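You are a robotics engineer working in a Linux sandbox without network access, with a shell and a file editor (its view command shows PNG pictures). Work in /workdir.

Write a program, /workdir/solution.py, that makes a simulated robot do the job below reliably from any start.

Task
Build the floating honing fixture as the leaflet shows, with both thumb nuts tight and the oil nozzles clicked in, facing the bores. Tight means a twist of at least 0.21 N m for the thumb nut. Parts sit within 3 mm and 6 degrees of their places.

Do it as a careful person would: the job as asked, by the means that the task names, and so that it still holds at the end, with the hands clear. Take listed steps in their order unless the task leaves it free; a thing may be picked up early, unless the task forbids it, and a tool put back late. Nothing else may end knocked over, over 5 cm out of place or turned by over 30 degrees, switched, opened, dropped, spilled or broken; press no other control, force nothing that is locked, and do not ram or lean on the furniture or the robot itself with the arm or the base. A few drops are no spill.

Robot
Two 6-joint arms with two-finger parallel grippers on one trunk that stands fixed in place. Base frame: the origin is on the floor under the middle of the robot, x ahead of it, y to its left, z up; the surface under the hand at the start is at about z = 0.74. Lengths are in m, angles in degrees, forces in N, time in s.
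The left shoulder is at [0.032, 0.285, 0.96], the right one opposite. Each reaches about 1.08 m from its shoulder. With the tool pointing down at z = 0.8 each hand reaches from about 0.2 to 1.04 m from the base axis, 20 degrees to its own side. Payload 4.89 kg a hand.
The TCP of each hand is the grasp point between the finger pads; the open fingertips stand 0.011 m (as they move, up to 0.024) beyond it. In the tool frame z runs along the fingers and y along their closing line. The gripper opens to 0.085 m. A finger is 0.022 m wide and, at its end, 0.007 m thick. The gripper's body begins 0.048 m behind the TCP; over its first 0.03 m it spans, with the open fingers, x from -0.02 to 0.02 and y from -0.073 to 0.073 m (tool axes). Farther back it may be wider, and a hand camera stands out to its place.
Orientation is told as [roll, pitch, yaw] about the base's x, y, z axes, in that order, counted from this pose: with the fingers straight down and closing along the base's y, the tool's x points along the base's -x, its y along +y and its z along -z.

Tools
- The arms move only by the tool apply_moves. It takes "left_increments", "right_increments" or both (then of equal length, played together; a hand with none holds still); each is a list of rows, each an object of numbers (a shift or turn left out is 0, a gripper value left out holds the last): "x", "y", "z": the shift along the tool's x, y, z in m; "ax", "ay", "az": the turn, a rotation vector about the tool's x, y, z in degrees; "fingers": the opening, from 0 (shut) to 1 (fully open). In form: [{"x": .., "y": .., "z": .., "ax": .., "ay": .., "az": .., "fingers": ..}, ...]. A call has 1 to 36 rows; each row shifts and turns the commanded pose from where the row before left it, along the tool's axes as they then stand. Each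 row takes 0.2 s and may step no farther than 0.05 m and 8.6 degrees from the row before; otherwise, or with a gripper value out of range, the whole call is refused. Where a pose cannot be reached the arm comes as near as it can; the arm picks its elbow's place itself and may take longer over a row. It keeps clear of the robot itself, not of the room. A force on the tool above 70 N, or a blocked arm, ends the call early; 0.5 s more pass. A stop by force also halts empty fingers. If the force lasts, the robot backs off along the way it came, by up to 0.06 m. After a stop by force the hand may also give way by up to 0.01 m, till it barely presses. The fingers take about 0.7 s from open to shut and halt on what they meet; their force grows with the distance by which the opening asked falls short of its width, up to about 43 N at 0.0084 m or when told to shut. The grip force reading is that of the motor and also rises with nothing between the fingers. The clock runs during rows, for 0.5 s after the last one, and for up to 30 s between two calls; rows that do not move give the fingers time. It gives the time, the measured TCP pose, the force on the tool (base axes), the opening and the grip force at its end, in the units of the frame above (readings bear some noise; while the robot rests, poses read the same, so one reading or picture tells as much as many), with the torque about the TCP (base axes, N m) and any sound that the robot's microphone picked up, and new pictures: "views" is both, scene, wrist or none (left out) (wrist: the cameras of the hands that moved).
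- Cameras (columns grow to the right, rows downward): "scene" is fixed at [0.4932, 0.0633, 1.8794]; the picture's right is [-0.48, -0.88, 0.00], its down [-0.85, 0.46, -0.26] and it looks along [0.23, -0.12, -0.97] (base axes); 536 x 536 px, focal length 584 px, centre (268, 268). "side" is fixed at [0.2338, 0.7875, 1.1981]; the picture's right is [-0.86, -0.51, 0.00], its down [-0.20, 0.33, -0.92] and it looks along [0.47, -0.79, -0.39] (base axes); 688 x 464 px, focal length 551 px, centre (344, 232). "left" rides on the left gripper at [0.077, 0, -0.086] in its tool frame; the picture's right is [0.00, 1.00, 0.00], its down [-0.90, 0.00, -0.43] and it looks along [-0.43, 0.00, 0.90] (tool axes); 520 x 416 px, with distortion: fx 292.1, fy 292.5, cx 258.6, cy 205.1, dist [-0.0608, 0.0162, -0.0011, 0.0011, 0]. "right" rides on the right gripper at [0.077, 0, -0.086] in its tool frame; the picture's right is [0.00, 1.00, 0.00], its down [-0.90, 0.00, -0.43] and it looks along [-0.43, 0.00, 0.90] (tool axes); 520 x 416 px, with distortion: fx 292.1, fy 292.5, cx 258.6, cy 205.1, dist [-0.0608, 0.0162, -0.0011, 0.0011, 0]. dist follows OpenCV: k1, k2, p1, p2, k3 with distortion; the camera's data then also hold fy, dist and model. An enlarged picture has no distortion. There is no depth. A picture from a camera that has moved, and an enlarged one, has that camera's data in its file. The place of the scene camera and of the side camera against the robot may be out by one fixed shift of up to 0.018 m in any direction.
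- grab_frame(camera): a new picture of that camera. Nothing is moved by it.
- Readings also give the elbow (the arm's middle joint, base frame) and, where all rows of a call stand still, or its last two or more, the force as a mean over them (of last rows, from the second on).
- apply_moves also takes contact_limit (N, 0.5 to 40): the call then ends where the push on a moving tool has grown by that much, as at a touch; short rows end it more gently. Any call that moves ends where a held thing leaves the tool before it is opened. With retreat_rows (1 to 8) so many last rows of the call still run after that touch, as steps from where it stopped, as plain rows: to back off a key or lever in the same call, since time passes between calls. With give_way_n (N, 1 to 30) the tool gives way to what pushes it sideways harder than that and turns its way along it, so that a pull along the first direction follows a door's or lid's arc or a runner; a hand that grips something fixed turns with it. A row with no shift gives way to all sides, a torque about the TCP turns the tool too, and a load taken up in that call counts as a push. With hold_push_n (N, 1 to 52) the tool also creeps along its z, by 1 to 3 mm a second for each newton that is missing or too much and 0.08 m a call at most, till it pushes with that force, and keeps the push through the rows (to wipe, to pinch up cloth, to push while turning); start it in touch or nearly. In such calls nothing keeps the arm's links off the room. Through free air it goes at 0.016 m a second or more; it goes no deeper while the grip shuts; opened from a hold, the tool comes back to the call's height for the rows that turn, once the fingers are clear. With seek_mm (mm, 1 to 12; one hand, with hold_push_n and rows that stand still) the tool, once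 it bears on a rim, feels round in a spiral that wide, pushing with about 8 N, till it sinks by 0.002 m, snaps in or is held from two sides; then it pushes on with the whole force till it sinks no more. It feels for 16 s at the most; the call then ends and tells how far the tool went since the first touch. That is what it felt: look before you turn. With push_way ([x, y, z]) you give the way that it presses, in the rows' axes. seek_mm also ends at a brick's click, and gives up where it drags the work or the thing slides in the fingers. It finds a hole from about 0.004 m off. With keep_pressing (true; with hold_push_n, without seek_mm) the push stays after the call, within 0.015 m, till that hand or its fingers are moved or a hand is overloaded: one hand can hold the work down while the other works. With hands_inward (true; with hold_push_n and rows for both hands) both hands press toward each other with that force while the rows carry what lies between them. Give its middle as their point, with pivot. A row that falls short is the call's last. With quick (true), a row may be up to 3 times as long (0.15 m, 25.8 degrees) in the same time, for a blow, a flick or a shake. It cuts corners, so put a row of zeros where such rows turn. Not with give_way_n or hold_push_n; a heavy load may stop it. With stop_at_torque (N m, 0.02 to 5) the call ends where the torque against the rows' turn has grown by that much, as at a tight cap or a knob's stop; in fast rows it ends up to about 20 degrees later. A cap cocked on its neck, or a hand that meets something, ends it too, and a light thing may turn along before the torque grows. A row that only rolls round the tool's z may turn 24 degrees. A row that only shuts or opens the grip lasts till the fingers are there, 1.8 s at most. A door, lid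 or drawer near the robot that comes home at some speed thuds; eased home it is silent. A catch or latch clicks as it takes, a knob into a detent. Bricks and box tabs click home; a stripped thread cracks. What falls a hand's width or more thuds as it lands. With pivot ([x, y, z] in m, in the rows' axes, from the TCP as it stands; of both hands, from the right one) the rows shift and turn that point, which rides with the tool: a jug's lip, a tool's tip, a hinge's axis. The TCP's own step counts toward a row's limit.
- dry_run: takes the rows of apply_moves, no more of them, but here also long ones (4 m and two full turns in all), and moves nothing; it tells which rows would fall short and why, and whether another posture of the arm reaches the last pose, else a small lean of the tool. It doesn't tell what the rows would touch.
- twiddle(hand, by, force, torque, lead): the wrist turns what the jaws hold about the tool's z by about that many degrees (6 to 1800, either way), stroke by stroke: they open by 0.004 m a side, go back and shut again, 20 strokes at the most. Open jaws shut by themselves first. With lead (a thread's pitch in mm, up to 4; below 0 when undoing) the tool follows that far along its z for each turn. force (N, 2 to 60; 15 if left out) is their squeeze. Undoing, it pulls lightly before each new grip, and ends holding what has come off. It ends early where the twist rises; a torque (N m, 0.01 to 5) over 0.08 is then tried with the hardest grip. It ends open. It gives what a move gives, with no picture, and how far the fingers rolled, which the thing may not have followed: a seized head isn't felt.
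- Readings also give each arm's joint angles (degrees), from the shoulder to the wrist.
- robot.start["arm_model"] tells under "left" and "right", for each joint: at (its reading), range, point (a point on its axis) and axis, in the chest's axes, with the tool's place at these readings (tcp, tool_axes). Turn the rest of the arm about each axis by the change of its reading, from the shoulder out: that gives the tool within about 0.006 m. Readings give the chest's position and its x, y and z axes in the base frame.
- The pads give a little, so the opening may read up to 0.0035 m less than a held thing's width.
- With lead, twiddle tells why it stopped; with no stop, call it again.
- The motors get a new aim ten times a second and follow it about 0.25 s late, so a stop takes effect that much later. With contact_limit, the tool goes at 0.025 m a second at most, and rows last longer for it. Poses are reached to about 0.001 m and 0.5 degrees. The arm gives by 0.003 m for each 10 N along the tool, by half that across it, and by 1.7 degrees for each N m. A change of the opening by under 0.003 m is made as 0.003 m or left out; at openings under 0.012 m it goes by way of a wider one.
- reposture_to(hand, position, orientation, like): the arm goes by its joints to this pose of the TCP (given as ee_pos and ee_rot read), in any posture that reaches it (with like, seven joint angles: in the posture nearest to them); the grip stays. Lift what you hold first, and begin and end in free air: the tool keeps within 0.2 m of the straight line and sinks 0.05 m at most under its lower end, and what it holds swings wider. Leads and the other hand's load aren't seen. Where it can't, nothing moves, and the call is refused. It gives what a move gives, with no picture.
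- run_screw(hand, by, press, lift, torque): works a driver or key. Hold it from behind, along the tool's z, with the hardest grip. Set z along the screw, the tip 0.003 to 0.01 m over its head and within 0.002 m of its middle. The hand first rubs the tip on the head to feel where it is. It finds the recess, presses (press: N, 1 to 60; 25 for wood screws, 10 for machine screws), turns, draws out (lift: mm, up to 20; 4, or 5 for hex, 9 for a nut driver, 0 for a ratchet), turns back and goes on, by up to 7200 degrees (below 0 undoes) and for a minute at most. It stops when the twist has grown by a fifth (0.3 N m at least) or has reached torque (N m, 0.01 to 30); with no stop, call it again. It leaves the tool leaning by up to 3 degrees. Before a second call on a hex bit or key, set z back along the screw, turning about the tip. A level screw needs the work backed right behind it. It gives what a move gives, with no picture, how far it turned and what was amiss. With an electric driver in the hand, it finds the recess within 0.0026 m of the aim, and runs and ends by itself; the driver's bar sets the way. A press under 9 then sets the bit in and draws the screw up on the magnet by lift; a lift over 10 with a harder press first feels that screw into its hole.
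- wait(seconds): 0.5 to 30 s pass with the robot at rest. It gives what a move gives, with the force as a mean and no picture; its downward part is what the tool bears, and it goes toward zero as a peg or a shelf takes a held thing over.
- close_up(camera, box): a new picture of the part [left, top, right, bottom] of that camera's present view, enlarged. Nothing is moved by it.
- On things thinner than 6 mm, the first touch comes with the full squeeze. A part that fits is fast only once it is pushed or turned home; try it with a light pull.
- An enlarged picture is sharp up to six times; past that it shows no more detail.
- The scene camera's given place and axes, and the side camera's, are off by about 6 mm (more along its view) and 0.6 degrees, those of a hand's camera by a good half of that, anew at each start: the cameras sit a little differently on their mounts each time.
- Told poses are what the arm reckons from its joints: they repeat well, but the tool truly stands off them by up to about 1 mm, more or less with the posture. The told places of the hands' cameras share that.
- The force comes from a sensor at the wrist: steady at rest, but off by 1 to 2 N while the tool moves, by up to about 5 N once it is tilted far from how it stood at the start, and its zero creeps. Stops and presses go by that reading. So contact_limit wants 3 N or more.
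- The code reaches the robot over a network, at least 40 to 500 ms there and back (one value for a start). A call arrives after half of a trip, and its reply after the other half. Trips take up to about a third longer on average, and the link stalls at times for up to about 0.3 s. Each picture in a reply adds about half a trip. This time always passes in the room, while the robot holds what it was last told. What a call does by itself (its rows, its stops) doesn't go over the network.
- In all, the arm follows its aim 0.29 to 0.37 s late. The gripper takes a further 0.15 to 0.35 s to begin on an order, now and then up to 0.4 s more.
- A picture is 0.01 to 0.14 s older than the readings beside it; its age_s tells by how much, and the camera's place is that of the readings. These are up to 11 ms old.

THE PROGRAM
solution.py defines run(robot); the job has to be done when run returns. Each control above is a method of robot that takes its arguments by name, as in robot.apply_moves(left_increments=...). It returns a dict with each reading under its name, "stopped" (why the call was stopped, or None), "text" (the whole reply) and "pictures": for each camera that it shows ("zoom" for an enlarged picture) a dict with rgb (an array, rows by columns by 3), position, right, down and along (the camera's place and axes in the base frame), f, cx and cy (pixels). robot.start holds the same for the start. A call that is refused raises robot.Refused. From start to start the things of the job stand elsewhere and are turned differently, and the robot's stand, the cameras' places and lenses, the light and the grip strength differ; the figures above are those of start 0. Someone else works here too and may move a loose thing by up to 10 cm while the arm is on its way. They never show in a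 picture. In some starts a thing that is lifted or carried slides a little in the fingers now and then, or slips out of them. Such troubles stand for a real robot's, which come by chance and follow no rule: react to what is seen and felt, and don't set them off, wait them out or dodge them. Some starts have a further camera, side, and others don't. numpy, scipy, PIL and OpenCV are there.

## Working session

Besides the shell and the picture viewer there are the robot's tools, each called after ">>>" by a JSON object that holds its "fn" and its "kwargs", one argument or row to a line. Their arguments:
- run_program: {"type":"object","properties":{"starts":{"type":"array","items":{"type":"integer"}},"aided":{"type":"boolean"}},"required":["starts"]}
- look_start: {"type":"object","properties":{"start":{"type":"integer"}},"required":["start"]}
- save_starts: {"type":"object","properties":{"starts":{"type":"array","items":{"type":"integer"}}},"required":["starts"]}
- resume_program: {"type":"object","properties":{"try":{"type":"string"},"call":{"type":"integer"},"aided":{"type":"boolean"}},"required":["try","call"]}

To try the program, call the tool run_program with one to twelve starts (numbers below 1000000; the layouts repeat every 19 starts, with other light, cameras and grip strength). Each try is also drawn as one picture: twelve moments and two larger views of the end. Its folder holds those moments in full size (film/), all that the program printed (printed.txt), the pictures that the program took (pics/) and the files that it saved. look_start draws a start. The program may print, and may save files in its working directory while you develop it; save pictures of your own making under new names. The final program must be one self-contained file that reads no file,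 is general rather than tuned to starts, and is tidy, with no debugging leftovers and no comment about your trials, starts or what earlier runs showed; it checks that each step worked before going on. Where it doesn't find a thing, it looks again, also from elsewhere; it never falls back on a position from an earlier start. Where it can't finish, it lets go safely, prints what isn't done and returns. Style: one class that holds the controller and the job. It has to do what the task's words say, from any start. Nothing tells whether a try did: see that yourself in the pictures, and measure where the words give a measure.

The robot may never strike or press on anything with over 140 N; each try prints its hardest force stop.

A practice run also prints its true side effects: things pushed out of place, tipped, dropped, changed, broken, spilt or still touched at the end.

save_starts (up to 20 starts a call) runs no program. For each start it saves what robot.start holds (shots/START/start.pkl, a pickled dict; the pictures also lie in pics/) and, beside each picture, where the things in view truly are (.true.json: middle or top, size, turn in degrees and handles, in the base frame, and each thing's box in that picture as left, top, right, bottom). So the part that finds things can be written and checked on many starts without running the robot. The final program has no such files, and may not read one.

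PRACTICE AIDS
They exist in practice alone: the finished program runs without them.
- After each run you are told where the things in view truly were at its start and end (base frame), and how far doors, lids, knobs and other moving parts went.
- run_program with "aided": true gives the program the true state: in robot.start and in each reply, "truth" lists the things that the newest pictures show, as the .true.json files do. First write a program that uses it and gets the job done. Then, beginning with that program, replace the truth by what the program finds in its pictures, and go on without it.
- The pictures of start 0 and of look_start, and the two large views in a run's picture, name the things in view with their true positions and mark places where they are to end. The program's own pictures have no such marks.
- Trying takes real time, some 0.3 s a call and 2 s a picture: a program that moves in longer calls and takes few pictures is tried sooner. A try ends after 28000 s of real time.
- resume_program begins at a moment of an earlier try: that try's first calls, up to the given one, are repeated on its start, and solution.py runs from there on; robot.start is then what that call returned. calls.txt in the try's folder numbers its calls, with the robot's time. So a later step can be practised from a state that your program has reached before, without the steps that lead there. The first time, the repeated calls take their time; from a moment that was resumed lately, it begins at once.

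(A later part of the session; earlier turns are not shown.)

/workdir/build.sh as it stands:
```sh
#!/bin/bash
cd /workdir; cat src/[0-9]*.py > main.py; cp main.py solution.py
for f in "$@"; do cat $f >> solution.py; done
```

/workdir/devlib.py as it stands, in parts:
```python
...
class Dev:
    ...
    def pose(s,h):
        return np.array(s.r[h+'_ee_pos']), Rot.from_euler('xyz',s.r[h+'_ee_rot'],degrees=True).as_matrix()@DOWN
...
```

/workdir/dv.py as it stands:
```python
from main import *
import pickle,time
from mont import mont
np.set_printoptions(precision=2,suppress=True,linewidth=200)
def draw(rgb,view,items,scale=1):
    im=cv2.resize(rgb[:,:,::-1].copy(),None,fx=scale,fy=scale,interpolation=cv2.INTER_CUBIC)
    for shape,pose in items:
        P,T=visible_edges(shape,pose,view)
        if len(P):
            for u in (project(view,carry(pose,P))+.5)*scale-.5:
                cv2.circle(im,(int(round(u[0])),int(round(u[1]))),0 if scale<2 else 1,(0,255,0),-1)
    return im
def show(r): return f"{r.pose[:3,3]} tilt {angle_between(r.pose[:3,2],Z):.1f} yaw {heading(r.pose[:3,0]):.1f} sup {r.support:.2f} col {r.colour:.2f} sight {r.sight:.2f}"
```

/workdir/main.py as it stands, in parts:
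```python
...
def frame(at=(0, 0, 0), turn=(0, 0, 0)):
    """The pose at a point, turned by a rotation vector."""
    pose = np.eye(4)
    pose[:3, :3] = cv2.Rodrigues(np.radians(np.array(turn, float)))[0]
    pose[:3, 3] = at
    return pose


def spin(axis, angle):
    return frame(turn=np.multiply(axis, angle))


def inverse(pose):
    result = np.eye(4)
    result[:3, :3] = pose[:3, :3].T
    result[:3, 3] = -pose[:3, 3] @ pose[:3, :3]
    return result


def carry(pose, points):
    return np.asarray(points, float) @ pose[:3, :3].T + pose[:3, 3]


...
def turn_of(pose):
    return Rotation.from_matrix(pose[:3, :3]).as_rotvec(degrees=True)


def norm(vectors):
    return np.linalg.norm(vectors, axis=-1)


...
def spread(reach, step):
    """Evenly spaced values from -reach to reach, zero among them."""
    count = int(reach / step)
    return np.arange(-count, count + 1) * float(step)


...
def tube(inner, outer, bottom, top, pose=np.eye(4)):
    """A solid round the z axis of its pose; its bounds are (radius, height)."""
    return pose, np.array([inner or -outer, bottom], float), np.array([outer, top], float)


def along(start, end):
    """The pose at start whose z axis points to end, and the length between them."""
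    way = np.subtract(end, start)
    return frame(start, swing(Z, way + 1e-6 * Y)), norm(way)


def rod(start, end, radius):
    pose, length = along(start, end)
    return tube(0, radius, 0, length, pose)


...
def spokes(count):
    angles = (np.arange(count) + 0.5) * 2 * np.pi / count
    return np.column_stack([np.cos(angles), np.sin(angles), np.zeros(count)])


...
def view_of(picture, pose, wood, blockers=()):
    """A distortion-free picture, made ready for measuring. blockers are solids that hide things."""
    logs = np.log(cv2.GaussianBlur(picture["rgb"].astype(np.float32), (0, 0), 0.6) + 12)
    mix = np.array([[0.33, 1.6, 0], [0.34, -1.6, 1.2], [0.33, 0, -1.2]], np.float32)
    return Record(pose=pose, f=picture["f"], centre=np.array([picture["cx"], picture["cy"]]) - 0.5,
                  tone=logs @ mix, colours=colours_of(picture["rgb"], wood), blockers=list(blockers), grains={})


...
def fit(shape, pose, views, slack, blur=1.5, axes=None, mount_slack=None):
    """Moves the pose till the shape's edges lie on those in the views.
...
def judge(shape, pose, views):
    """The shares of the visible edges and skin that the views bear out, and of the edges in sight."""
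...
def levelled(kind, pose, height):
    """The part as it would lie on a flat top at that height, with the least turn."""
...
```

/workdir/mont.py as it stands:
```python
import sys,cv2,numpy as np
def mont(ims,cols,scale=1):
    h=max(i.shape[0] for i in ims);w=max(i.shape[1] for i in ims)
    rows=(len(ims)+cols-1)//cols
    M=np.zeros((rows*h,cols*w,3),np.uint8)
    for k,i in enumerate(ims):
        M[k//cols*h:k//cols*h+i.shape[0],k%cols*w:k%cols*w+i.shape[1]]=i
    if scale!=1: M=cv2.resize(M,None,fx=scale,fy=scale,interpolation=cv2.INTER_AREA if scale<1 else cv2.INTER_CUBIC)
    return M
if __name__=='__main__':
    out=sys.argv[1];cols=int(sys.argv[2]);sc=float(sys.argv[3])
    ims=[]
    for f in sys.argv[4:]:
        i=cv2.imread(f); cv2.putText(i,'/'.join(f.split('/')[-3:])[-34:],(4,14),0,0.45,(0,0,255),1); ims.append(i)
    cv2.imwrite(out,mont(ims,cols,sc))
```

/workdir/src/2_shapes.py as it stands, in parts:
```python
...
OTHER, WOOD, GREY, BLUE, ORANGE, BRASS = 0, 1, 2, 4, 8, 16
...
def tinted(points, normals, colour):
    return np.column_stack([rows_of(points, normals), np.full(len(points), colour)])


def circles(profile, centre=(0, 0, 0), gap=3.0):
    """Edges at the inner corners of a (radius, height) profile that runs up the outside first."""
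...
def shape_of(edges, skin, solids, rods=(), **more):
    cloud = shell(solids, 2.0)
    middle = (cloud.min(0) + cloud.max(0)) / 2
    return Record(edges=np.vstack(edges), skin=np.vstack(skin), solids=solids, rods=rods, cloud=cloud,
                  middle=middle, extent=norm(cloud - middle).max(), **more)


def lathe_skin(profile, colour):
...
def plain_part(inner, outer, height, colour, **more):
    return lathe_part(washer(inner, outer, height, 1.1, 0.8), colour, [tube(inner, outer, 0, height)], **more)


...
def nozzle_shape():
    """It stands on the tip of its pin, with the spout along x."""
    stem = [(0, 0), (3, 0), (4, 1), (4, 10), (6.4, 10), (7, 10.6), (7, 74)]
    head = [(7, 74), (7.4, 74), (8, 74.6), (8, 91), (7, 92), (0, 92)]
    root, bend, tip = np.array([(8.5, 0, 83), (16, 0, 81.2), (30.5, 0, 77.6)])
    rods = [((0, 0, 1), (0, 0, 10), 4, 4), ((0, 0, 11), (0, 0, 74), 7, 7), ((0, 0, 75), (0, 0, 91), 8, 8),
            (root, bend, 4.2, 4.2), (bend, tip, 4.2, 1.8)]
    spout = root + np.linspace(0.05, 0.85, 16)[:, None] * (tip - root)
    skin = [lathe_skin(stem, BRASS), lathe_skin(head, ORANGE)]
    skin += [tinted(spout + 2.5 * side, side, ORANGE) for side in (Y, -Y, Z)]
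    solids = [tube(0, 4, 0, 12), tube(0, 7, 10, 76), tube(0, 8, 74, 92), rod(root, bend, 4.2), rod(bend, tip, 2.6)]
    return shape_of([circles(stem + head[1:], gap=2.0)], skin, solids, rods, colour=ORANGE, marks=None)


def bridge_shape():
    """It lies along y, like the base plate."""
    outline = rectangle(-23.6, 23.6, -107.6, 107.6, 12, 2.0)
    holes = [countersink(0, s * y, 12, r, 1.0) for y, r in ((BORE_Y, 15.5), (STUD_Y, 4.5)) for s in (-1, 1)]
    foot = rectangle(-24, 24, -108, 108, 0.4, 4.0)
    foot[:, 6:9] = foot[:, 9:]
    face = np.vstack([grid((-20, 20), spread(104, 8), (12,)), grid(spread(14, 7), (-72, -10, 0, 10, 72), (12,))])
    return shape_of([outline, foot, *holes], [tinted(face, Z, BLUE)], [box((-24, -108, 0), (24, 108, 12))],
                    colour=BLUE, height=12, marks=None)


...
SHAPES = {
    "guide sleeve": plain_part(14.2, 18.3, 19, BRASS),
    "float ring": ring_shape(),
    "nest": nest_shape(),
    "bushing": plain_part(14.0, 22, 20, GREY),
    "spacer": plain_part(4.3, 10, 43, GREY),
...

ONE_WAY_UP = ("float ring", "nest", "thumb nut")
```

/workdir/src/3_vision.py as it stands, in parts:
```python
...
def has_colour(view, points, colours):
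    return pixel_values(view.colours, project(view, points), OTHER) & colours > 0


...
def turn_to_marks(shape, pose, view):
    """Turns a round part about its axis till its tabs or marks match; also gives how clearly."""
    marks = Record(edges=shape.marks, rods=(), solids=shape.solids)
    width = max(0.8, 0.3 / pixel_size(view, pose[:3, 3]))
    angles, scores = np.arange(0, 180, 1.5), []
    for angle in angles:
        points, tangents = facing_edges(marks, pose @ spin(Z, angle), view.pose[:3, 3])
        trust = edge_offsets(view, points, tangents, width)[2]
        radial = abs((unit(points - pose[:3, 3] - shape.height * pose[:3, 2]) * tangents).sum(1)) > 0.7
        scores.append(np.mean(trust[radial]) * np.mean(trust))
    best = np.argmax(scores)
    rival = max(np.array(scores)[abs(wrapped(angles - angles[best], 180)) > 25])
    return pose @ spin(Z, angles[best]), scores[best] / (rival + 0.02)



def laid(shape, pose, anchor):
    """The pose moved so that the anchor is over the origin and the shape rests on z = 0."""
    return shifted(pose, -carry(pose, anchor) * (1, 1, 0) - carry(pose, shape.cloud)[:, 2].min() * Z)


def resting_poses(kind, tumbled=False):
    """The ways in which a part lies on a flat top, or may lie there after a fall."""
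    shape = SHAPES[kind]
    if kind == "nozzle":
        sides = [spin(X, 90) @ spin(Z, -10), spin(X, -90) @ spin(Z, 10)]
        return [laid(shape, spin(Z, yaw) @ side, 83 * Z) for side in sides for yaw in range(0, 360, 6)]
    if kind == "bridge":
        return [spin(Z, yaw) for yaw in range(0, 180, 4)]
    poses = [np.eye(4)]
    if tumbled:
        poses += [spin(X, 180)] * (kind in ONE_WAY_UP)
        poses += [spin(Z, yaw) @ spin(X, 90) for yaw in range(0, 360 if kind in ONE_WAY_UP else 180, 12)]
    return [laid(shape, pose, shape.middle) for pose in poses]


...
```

View /workdir/v/m1.png

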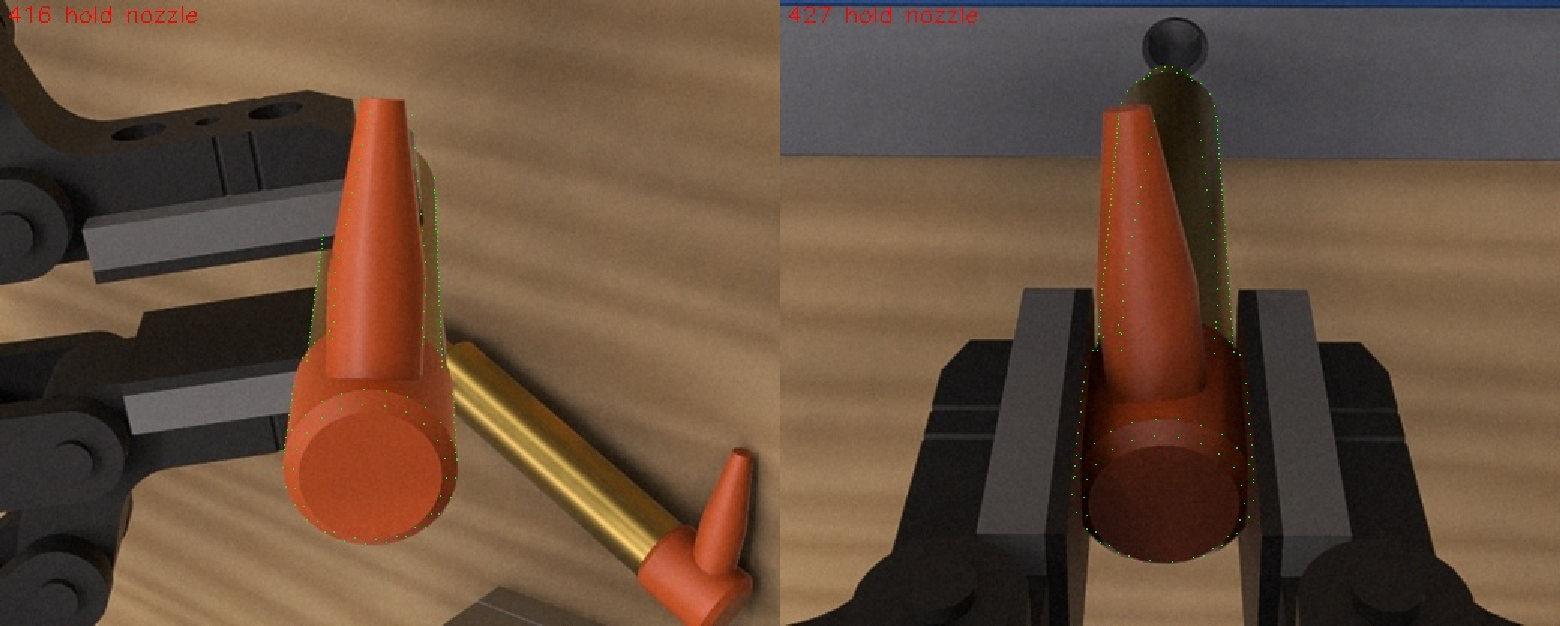

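```bash
cd /workdir && ./build.sh && cat > t10.py <<'E'
from dv import *
def load(run,n):
    d=pickle.load(open(f'runs/{run}/d{n:04d}.pkl','rb'))
    hand=min(d['tools'],key=lambda h:norm(d['tools'][h][:3,3]-d['pose'][:3,3]))
    v=view_of(dict(rgb=d['rgb'],f=d['f'],cx=d['centre'][0]+.5,cy=d['centre'][1]+.5),d['pose'],d['woods'][hand],d['blockers'])
    v.rgb=d['rgb']; v.hand=hand
    return d,v
if __name__=='__main__':
    ims=[]
    for n in (291,312,62,403):
        d,v=load('009_start14',n); kind,pose=d['items'][0]; sh=SHAPES[kind]
        print(n,kind,judge(sh,pose,[v]))
        if kind=='nozzle':
            f=fit(sh,levelled(kind,pose,d['table']),[v],[3,3,.05,.05,.05,3],3.0,np.eye(4)); print(show(f))
            ims.append(draw(v.rgb,v,[(sh,f.pose)]))
        else:
            for z in (-6,-4,-2,0,2,4):
                p=frame((*pose[:2,3],(760 if kind=='spacer' else 748)+z))
                ray=pose[:3,3]-v.pose[:3,3]; p[:2,3]+=ray[:2]*(p[2,3]-pose[2,3])/ray[2]
                f=fit(sh,p,[v],[2,2,.05,.5,.5,3],2.0); print('  ',z,show(f))
                if z==0: ims.append(draw(v.rgb,v,[(sh,f.pose)]))
    cv2.imwrite('v/m1.png',np.vstack([np.hstack(ims[:2]),np.hstack(ims[2:])]))
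E
python3 t10.py; python3 - <<'E'
import json,glob
j=json.load(open(glob.glob('/workdir/shots/14/pics/*scene.true.json')[0]))
for t in (j if isinstance(j,list) else j['things']): print({k:v for k,v in t.items() if k!='box'})
E
```

```text
291 spacer {'support': np.float64(0.7991285416805705), 'colour': np.float64(0.96), 'sight': 0.8309859154929577, 'merit': np.float64(0.7767529425135145)}
   -6 [811.7  -91.99 754.  ] tilt 0.4 yaw 1.6 sup 0.79 col 0.96 sight 0.84
   -4 [811.99 -91.32 756.01] tilt 0.5 yaw -1.3 sup 0.76 col 0.96 sight 0.86
   -2 [812.02 -91.36 758.  ] tilt 0.2 yaw -0.3 sup 0.86 col 0.96 sight 0.90
   0 [812.03 -91.41 760.  ] tilt 0.2 yaw -0.0 sup 0.89 col 0.96 sight 0.91
   2 [812.05 -91.45 762.  ] tilt 0.4 yaw 0.6 sup 0.78 col 0.96 sight 0.85
   4 [811.65 -91.1  763.99] tilt 0.1 yaw 0.0 sup 0.67 col 0.96 sight 0.91
312 spacer {'support': np.float64(0.746183816538677), 'colour': np.float64(0.96), 'sight': 0.8251748251748252, 'merit': np.float64(0.7252906696755941)}
   -6 [809.26  90.24 754.  ] tilt 0.9 yaw 0.5 sup 0.67 col 0.96 sight 0.82
   -4 [809.29  90.27 756.  ] tilt 0.9 yaw -0.5 sup 0.66 col 0.96 sight 0.84
   -2 [810.18  91.05 758.  ] tilt 0.3 yaw 0.3 sup 0.69 col 0.96 sight 0.85
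   0 [810.41  91.24 760.  ] tilt 0.1 yaw -0.1 sup 0.81 col 0.96 sight 0.88
   2 [810.43  91.23 762.  ] tilt 0.1 yaw 0.1 sup 0.81 col 0.96 sight 0.90
   4 [810.43  91.23 764.  ] tilt 0.2 yaw 0.1 sup 0.75 col 0.96 sight 0.92
62 guide sleeve {'support': np.float64(0.8957122469853079), 'colour': np.float64(0.96), 'sight': 0.7978723404255319, 'merit': np.float64(0.8706323040697193)}
   -6 [811.64  37.59 742.  ] tilt 0.4 yaw -0.0 sup 0.63 col 0.96 sight 0.73
   -4 [811.18  37.43 744.  ] tilt 0.3 yaw -0.0 sup 0.68 col 0.96 sight 0.74
   -2 [812.18  36.99 746.01] tilt 0.7 yaw -0.2 sup 0.73 col 0.96 sight 0.77
   0 [811.31  36.24 748.02] tilt 0.9 yaw 0.0 sup 0.75 col 0.96 sight 0.78
   2 [810.75  35.3  750.01] tilt 0.2 yaw 0.0 sup 0.89 col 0.96 sight 0.79
   4 [810.17  34.33 751.99] tilt 0.7 yaw -0.0 sup 0.85 col 0.96 sight 0.81
403 nozzle {'support': np.float64(0.8164624739836146), 'colour': np.float64(0.991869918699187), 'sight': 0.9153094462540716, 'merit': np.float64(0.8118159395788297)}
[ 700.76 -131.44  747.85] tilt 90.0 yaw 151.7 sup 0.72 col 0.99 sight 0.92
{'name': 'bronze guide sleeve', 'centre': [0.687, 0.477, 0.749], 'size': [0.037, 0.037, 0.019], 'yaw': -61.0, 'tilt': 0, 'foot_top_z': [0.74, 0.759]}
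{'name': 'brass float ring', 'centre': [0.662, 0.331, 0.748], 'size': [0.054, 0.054, 0.016], 'yaw': 34.0, 'tilt': 0, 'foot_top_z': [0.74, 0.756]}
{'name': 'black nest', 'centre': [0.691, 0.124, 0.749], 'size': [0.054, 0.054, 0.018], 'yaw': 81.0, 'tilt': 0, 'foot_top_z': [0.74, 0.758]}
{'name': 'raw bushing', 'centre': [0.981, 0.035, 0.75], 'size': [0.044, 0.044, 0.02], 'yaw': -166.0, 'tilt': 0, 'foot_top_z': [0.74, 0.76]}
{'name': 'spacer sleeve', 'centre': [0.876, -0.222, 0.761], 'size': [0.02, 0.02, 0.043], 'yaw': -153.0, 'tilt': 0, 'foot_top_z': [0.74, 0.783]}
{'name': 'bronze guide sleeve', 'centre': [0.907, 0.058, 0.749], 'size': [0.037, 0.037, 0.019], 'yaw': -68.0, 'tilt': 0, 'foot_top_z': [0.74, 0.759]}
{'name': 'brass float ring', 'centre': [0.922, 0.13, 0.748], 'size': [0.054, 0.054, 0.016], 'yaw': 169.0, 'tilt': 0, 'foot_top_z': [0.74, 0.756]}
{'name': 'black nest', 'centre': [1.015, 0.225, 0.749], 'size': [0.054, 0.054, 0.018], 'yaw': 177.0, 'tilt': 0, 'foot_top_z': [0.74, 0.758]}
{'name': 'raw bushing', 'centre': [0.715, 0.008, 0.75], 'size': [0.044, 0.044, 0.02], 'yaw': 66.0, 'tilt': 0, 'foot_top_z': [0.74, 0.76]}
{'name': 'spacer sleeve', 'centre': [0.82, -0.164, 0.761], 'size': [0.02, 0.02, 0.043], 'yaw': -159.0, 'tilt': 0, 'foot_top_z': [0.74, 0.783]}
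{'name': 'blue clamp bridge', 'centre': [0.914, 0.411, 0.746], 'size': [0.216, 0.048, 0.012], 'yaw': -13.0, 'tilt': 0, 'foot_top_z': [0.74, 0.752]}
{'name': 'thumb nut', 'centre': [0.986, -0.11, 0.75], 'size': [0.032, 0.032, 0.02], 'yaw': -121.0, 'tilt': 0, 'foot_top_z': [0.74, 0.76]}
{'name': 'oil nozzle', 'centre': [0.711, -0.087, 0.745], 'size': [0.016, 0.039, 0.092], 'yaw': 156.0, 'tilt': 89, 'foot_top_z': [0.733, 0.757]}
{'name': 'thumb nut', 'centre': [0.697, -0.249, 0.75], 'size': [0.032, 0.032, 0.02], 'yaw': 152.0, 'tilt': 0, 'foot_top_z': [0.74, 0.76]}
{'name': 'oil nozzle', 'centre': [0.947, -0.447, 0.745], 'size': [0.016, 0.039, 0.092], 'yaw': -100.0, 'tilt': 89, 'foot_top_z': [0.733, 0.757]}
```

View /workdir/v/m1.png

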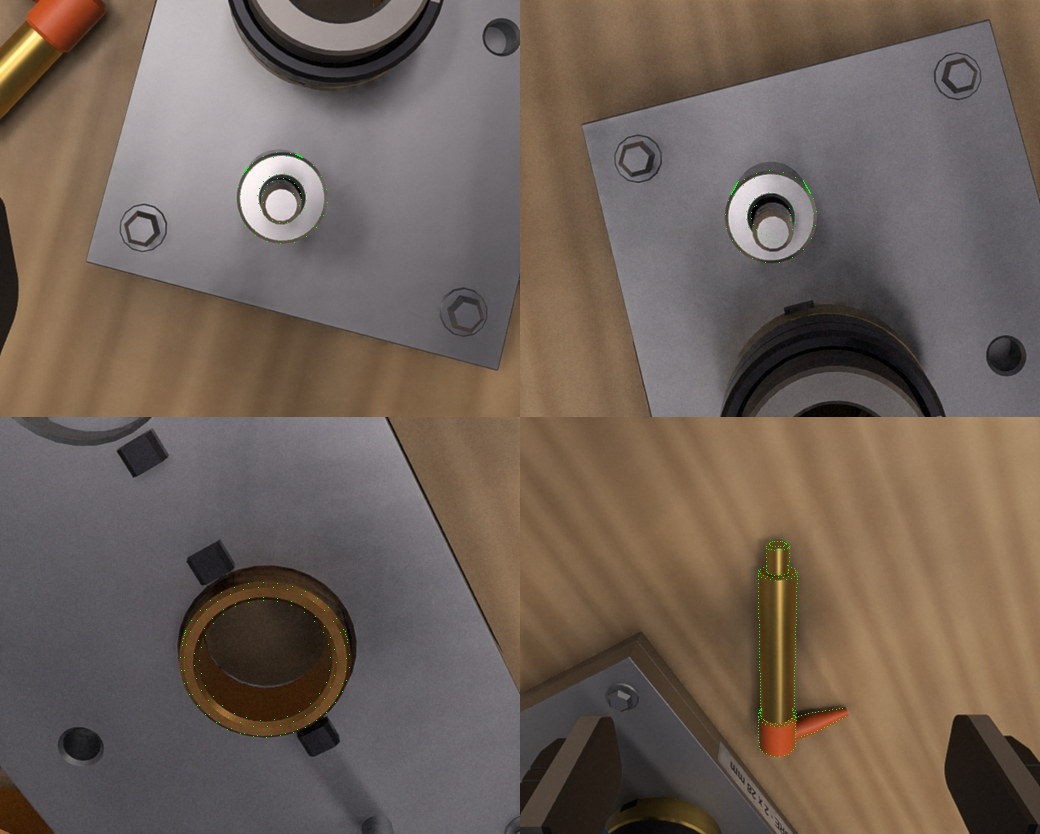

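```bash
cd /workdir && cat > t11.py <<'E'
from t10 import *
ims=[]
for n,y in ((62,36),(77,36),(85,-38),(99,-38),(107,36),(107,-38),(130,-38),(142,-38)):
    d,v=load('009_start14',n); sh=SHAPES['guide sleeve']; out=[]
    for z in (-14,-13,-12,-11,-10,-9,-8):
        f=fit(sh,frame((810.7,y-.5,760+z)),[v],[1,1,.05,.3,.3,3],1.0); out.append((z,round(f.support,2),f.pose[:2,3].round(1)))
    print(n,y,[(a,float(b)) for a,b,c in out],max(out,key=lambda o:o[1])[2])
    ims.append(draw(v.rgb,v,[(sh,frame((810.7,y-.5,748)))]))
cv2.imwrite('v/m1.png',np.vstack([np.hstack(ims[:3]),np.hstack(ims[3:6])]))
E
python3 t11.py; cat runs/009_start14/printed.txt | head; cat start0/pics/000_scene.json | head -c 1500
```

```text
62 36 [(-14, 0.68), (-13, 0.68), (-12, 0.73), (-11, 0.83), (-10, 0.88), (-9, 0.89), (-8, 0.85)] [810.5  34.9]
77 36 [(-14, 0.72), (-13, 0.77), (-12, 0.81), (-11, 0.85), (-10, 0.89), (-9, 0.87), (-8, 0.83)] [811.   35.9]
85 -38 [(-14, 0.62), (-13, 0.74), (-12, 0.8), (-11, 0.88), (-10, 0.93), (-9, 0.93), (-8, 0.89)] [810.7 -37.7]
99 -38 [(-14, 0.77), (-13, 0.81), (-12, 0.81), (-11, 0.81), (-10, 0.86), (-9, 0.87), (-8, 0.84)] [810.1 -38.1]
107 36 [(-14, 0.72), (-13, 0.79), (-12, 0.77), (-11, 0.8), (-10, 0.88), (-9, 0.88), (-8, 0.87)] [810.6  35.3]
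107 -38 [(-14, 0.75), (-13, 0.79), (-12, 0.84), (-11, 0.87), (-10, 0.89), (-9, 0.89), (-8, 0.89)] [810.4 -38.3]
130 -38 [(-14, 0.73), (-13, 0.78), (-12, 0.81), (-11, 0.87), (-10, 0.91), (-9, 0.9), (-8, 0.87)] [811. -38.]
142 -38 [(-14, 0.75), (-13, 0.83), (-12, 0.86), (-11, 0.88), (-10, 0.88), (-9, 0.87), (-8, 0.86)] [810.8 -38.2]
{"position": [0.4932, 0.0633, 1.8794], "right": [-0.4809, -0.8768, 0.0], "down": [-0.8474, 0.4648, -0.2568], "along": [0.2251, -0.1235, -0.9665], "f": 583.5, "cx": 268.0, "cy": 268.0, "age_s": 0.105}
```

View /workdir/v/m1.png

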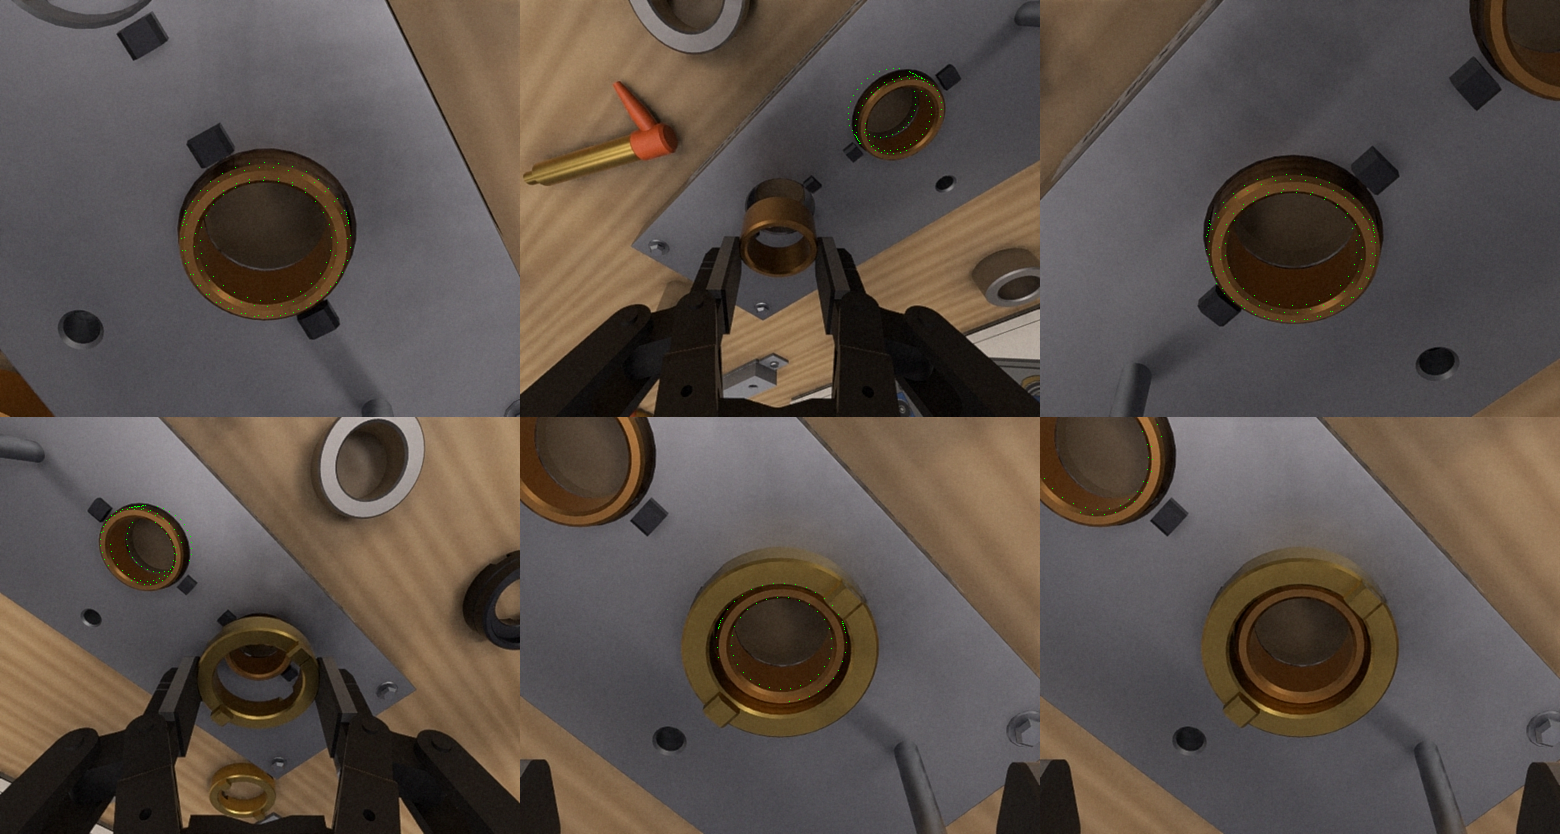

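```bash
cd /workdir && python3 - <<'E'
import re
def sub(path,a,b,count=1):
    s=open(path).read(); assert a in s,(path,a); open(path,'w').write(s.replace(a,b,count))
sub('src/2_shapes.py','plain_part(14.2, 18.3, 19, BRASS)','plain_part(14.35, 18.5, 19, BRASS)')
sub('src/2_shapes.py','''    spout = root + np.linspace(0.05, 0.85, 16)[:, None] * (tip - root)
    skin = [lathe_skin(stem, BRASS), lathe_skin(head, ORANGE)]
    skin += [tinted(spout + 2.5 * side, side, ORANGE) for side in (Y, -Y, Z)]
    solids = [tube(0, 4, 0, 12), tube(0, 7, 10, 76), tube(0, 8, 74, 92), rod(root, bend, 4.2), rod(bend, tip, 2.6)]
    return shape_of([circles(stem + head[1:], gap=2.0)], skin, solids, rods, colour=ORANGE, marks=None)
''','''    core = np.linspace(root, tip, 19)[1:-2]
    solids = [tube(0, 4, 0, 12), tube(0, 7, 10, 76), tube(0, 8, 74, 92), rod(root, bend, 4.2), rod(bend, tip, 2.6)]
    spout = shape_of([np.zeros((0, 12))], [tinted(core + 2 * side, side, ORANGE) for side in (Y, -Y, Z)], solids, rods[3:])
    skin = [lathe_skin(stem, BRASS), lathe_skin(head, ORANGE), spout.skin]
    return shape_of([circles(stem + head[1:], gap=2.0)], skin, solids, rods, spout=spout)
''')
sub('src/3_vision.py','''    return pose @ spin(Z, angles[best]), scores[best] / (rival + 0.02)

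''','''    return pose @ spin(Z, angles[best]), scores[best] / (rival + 0.02)


def turn_to_spout(pose, view):
    """Turns a nozzle about its axis till its spout matches."""
    angles = spread(30, 0.5)
    merits = [judge(SHAPES["nozzle"].spout, pose @ spin(Z, angle), [view])["merit"] for angle in angles]
    return pose @ spin(Z, angles[np.argmax(np.convolve(merits, (1, 2, 3, 2, 1), "same"))])
''')
sub('src/3_vision.py','''        sides = [spin(X, 90) @ spin(Z, -10), spin(X, -90) @ spin(Z, 10)]
        return [laid(shape, spin(Z, yaw) @ side, 83 * Z) for side in sides for yaw in range(0, 360, 6)]''','''        return [laid(shape, spin(Z, yaw) @ side, 83 * Z) for side in NOZZLE_SIDES for yaw in range(0, 360, 6)]''')
sub('src/2_shapes.py','''ONE_WAY_UP = ("float ring", "nest", "thumb nut")''','''ONE_WAY_UP = ("float ring", "nest", "thumb nut")
NOZZLE_SIDES = [spin(X, side * 89.1) @ spin(Z, -side * 10) for side in (1, -1)]''')
E
./build.sh; cat > t11.py <<'E'
from t10 import *
ims=[]; sh=SHAPES['nozzle']
for n in (403,405,412,416,427,440):
    d,v=load('009_start14',n); pose=d['items'][0][1]
    if n==440: pose=fit(sh,frame((860.7,35.5,750),180*Z),[v],[1,1,1,.5,.5,.1],2.0).pose
    t=time.time(); p=turn_to_spout(pose,v); t=time.time()-t
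    print(n,turn_of(inverse(pose)@p),'%.2fs'%t,[round(float(judge(sh.spout,p@spin(Z,a),[v])['merit']),2) for a in (-8,-4,-2,-1,0,1,2,4,8)], 'x axis z %.3f'%p[2,0], p[:3,3])
    if n<410:
        f=fit(sh,levelled('nozzle',pose,d['table']),[v],[3,3,.05,.05,.05,3],3.0,np.eye(4)); print('  flat',show(f), f.pose[2,0]); p=f.pose
    ims.append(draw(v.rgb,v,[(sh,p)]))
cv2.imwrite('v/m1.png',np.vstack([np.hstack(ims[:3]),np.hstack(ims[3:6])]))
for n in (46,65,67):
    d,v=load('009_start14',n); pose=d['items'][0][1]
    print(show(fit(SHAPES['guide sleeve'],pose,[v],[3,3,4,6,6,6],1.5)),show(fit(SHAPES['guide sleeve'],pose,[v],[3,3,.05,.05,.05,6],1.5)))
E
python3 t11.py
```

```text
403 [0. 0. 0.] 1.42s [0.6, 0.4, 0.55, 0.71, 0.75, 0.7, 0.61, 0.49, 0.28] x axis z -0.174 [ 701.89 -129.08  738.97]
  flat [ 700.83 -131.31  746.69] tilt 89.1 yaw 151.6 sup 0.75 col 0.99 sight 0.92 -0.1735504123402789
405 [0. 0. 0.] 0.63s [0.66, 0.72, 0.77, 0.78, 0.79, 0.78, 0.76, 0.71, 0.43] x axis z -0.174 [ 995.76 -446.78  747.85]
  flat [ 995.86 -446.78  746.7 ] tilt 89.1 yaw -105.2 sup 0.75 col 0.99 sight 0.96 -0.173638551349998
412 [ 0.   0.  -0.5] 0.57s [0.55, 0.53, 0.56, 0.6, 0.64, 0.61, 0.51, 0.16, 0.07] x axis z -0.174 [ 995.82 -445.68  772.19]
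416 [-0.   0.   0.5] 0.82s [0.27, 0.45, 0.48, 0.6, 0.62, 0.57, 0.67, 0.51, 0.43] x axis z -0.146 [619.71 -39.95 833.15]
427 [-0.  -0.   8.5] 0.61s [0.38, 0.47, 0.56, 0.5, 0.69, 0.42, 0.47, 0.45, 0.31] x axis z 0.002 [861.37  34.72 776.3 ]
440 [ 0. -0. 11.] 1.32s [0.4, 0.5, 0.45, 0.52, 0.73, 0.4, 0.27, 0.32, 0.22] x axis z 0.002 [860.98  35.43 749.88]
[688.78 475.86 740.54] tilt 0.2 yaw 5.1 sup 0.87 col 0.96 sight 1.00 [688.96 475.94 739.93] tilt 0.0 yaw -0.9 sup 0.86 col 0.96 sight 1.00
[908.64  56.16 740.29] tilt 0.4 yaw -5.3 sup 0.90 col 0.96 sight 0.99 [908.75  56.05 739.93] tilt 0.0 yaw 3.7 sup 0.90 col 0.96 sight 0.99
[908.58  56.49 740.48] tilt 0.4 yaw -2.0 sup 0.90 col 0.96 sight 0.99 [908.82  56.49 739.94] tilt 0.0 yaw -0.0 sup 0.89 col 0.96 sight 0.99
```

View /workdir/v/m1.png

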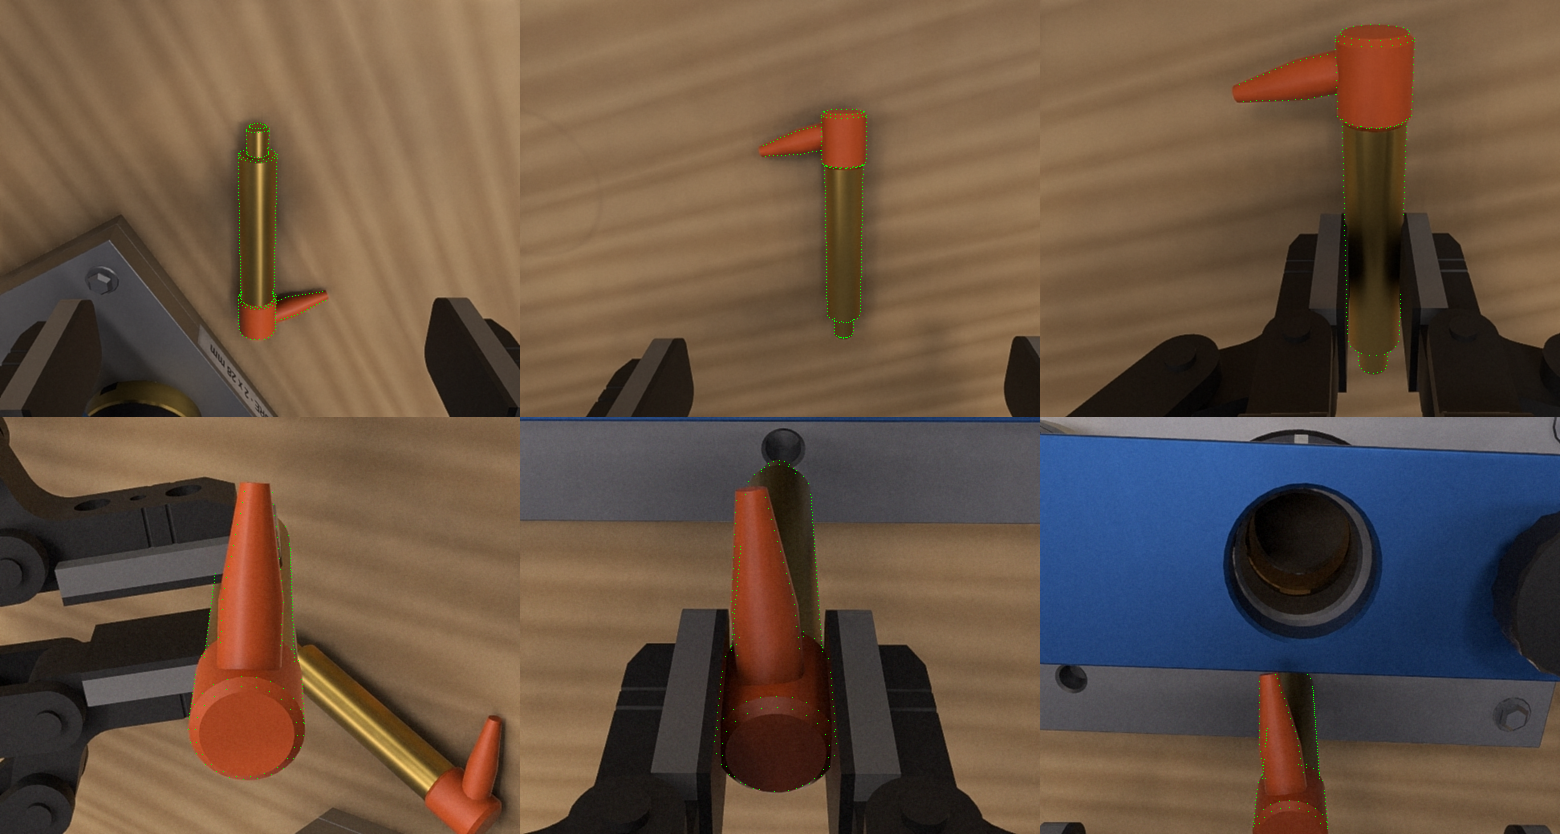

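```bash
cd /workdir && python3 - <<'E'
def sub(path,a,b,count=1):
    s=open(path).read(); assert a in s,(path,a); open(path,'w').write(s.replace(a,b,count))
s=open('src/2_shapes.py').read()
a=s.index("    rods = [((0, 0, 1), (0, 0, 10), 4, 4)"); b=s.index("def bridge_shape")
s=s[:a]+'''    rods = [((0, 0, 1), (0, 0, 10), 4, 4), ((0, 0, 11), (0, 0, 74), 7, 7), ((0, 0, 75), (0, 0, 91), 8, 8),
            (root, bend, 4.4, 4.4), (bend, tip, 4.4, 2.0)]
    axis, length = along(bend, tip)
    spout = carry(axis, np.vstack([(4.6 - 2.4 * share) * spokes(24) + share * length * Z
                                   for share in np.linspace(0.2, 0.95, 16)]))
    skin = [lathe_skin(stem, BRASS), lathe_skin(head, ORANGE)]
    skin += [tinted(np.linspace(root, tip, 19)[1:-2] + 2 * side, side, ORANGE) for side in (Y, -Y, Z)]
    solids = [tube(0, 4, 0, 12), tube(0, 7, 10, 76), tube(0, 8, 74, 92), rod(root, bend, 4.4), rod(bend, tip, 2.8)]
    return shape_of([circles(stem + head[1:], gap=2.0)], skin, solids, rods, spout=spout)


'''+s[b:]
open('src/2_shapes.py','w').write(s)
s=open('src/3_vision.py').read()
a=s.index("def turn_to_spout"); b=s.index("def laid")
s=s[:a]+'''def turn_to_spout(pose, view):
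    """Turns a nozzle, seen from beyond its head, till its spout matches; also gives how well."""
    angles = spread(40, 0.5)
    shares = np.array([has_colour(view, carry(pose @ spin(Z, angle), SHAPES["nozzle"].spout), ORANGE).mean()
                       for angle in angles])
    return pose @ spin(Z, np.median(angles[shares >= 0.85 * shares.max()])), shares.max()


'''+s[b:]
open('src/3_vision.py','w').write(s)
E
./build.sh; cat > t11.py <<'E'
from t10 import *
ims=[]; sh=SHAPES['nozzle']
for n in (412,416,427,440):
    d,v=load('009_start14',n); pose=d['items'][0][1]
    if n==440: pose=fit(sh,frame((860.7,35.5,750),180*Z),[v],[1,1,1,.5,.5,.1],2.0).pose
    t=time.time(); p,q=turn_to_spout(pose,v); t=time.time()-t
    print(n,turn_of(inverse(pose)@p),'%.2fs'%t,[round(float(has_colour(v,carry(p@spin(Z,a),sh.spout),ORANGE).mean()),2) for a in (-12,-8,-4,-2,-1,0,1,2,4,8,12)], judge(sh,p,[v])['merit'])
E
python3 t11.py; grep -n "twiddle\|hold_push" runs/009_start14/calls.txt | cut -c1-150; sed -n 425,436p runs/009_start14/calls.txt | cut -c1-160
```

```text
412 [  0.    0.  -18.5] 0.01s [0.82, 0.8, 0.8, 0.79, 0.8, 0.79, 0.8, 0.79, 0.8, 0.81, 0.83] 0.6443557076481322
416 [-0. -0.  2.] 0.01s [0.25, 0.46, 0.65, 0.76, 0.83, 0.86, 0.8, 0.73, 0.64, 0.44, 0.24] 0.8647561774408538
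427 [-0. -0.  8.] 0.01s [0.24, 0.44, 0.64, 0.73, 0.79, 0.83, 0.8, 0.75, 0.64, 0.45, 0.25] 0.78914366737145
440 [ 0.   -0.   10.25] 0.01s [0.25, 0.45, 0.65, 0.76, 0.84, 0.93, 0.85, 0.77, 0.66, 0.47, 0.27] 0.7799466478302078
354:354 705.0 s twiddle
355:355 772.4 s twiddle
356:356 809.0 s twiddle
357:357 821.8 s twiddle
394:394 953.9 s twiddle
395:395 1023.3 s twiddle
396:396 1061.5 s twiddle
397:397 1074.3 s twiddle
425 1135.4 s apply_moves
426 1138.7 s apply_moves
427 1138.8 s close_up
428 1139.3 s close_up
429 1140.8 s apply_moves
430 1141.8 s apply_moves
431 1142.8 s apply_moves
432 1145.0 s apply_moves
433 1147.8 s apply_moves
434 1150.6 s apply_moves
435 1153.4 s apply_moves
436 1155.7 s apply_moves
```

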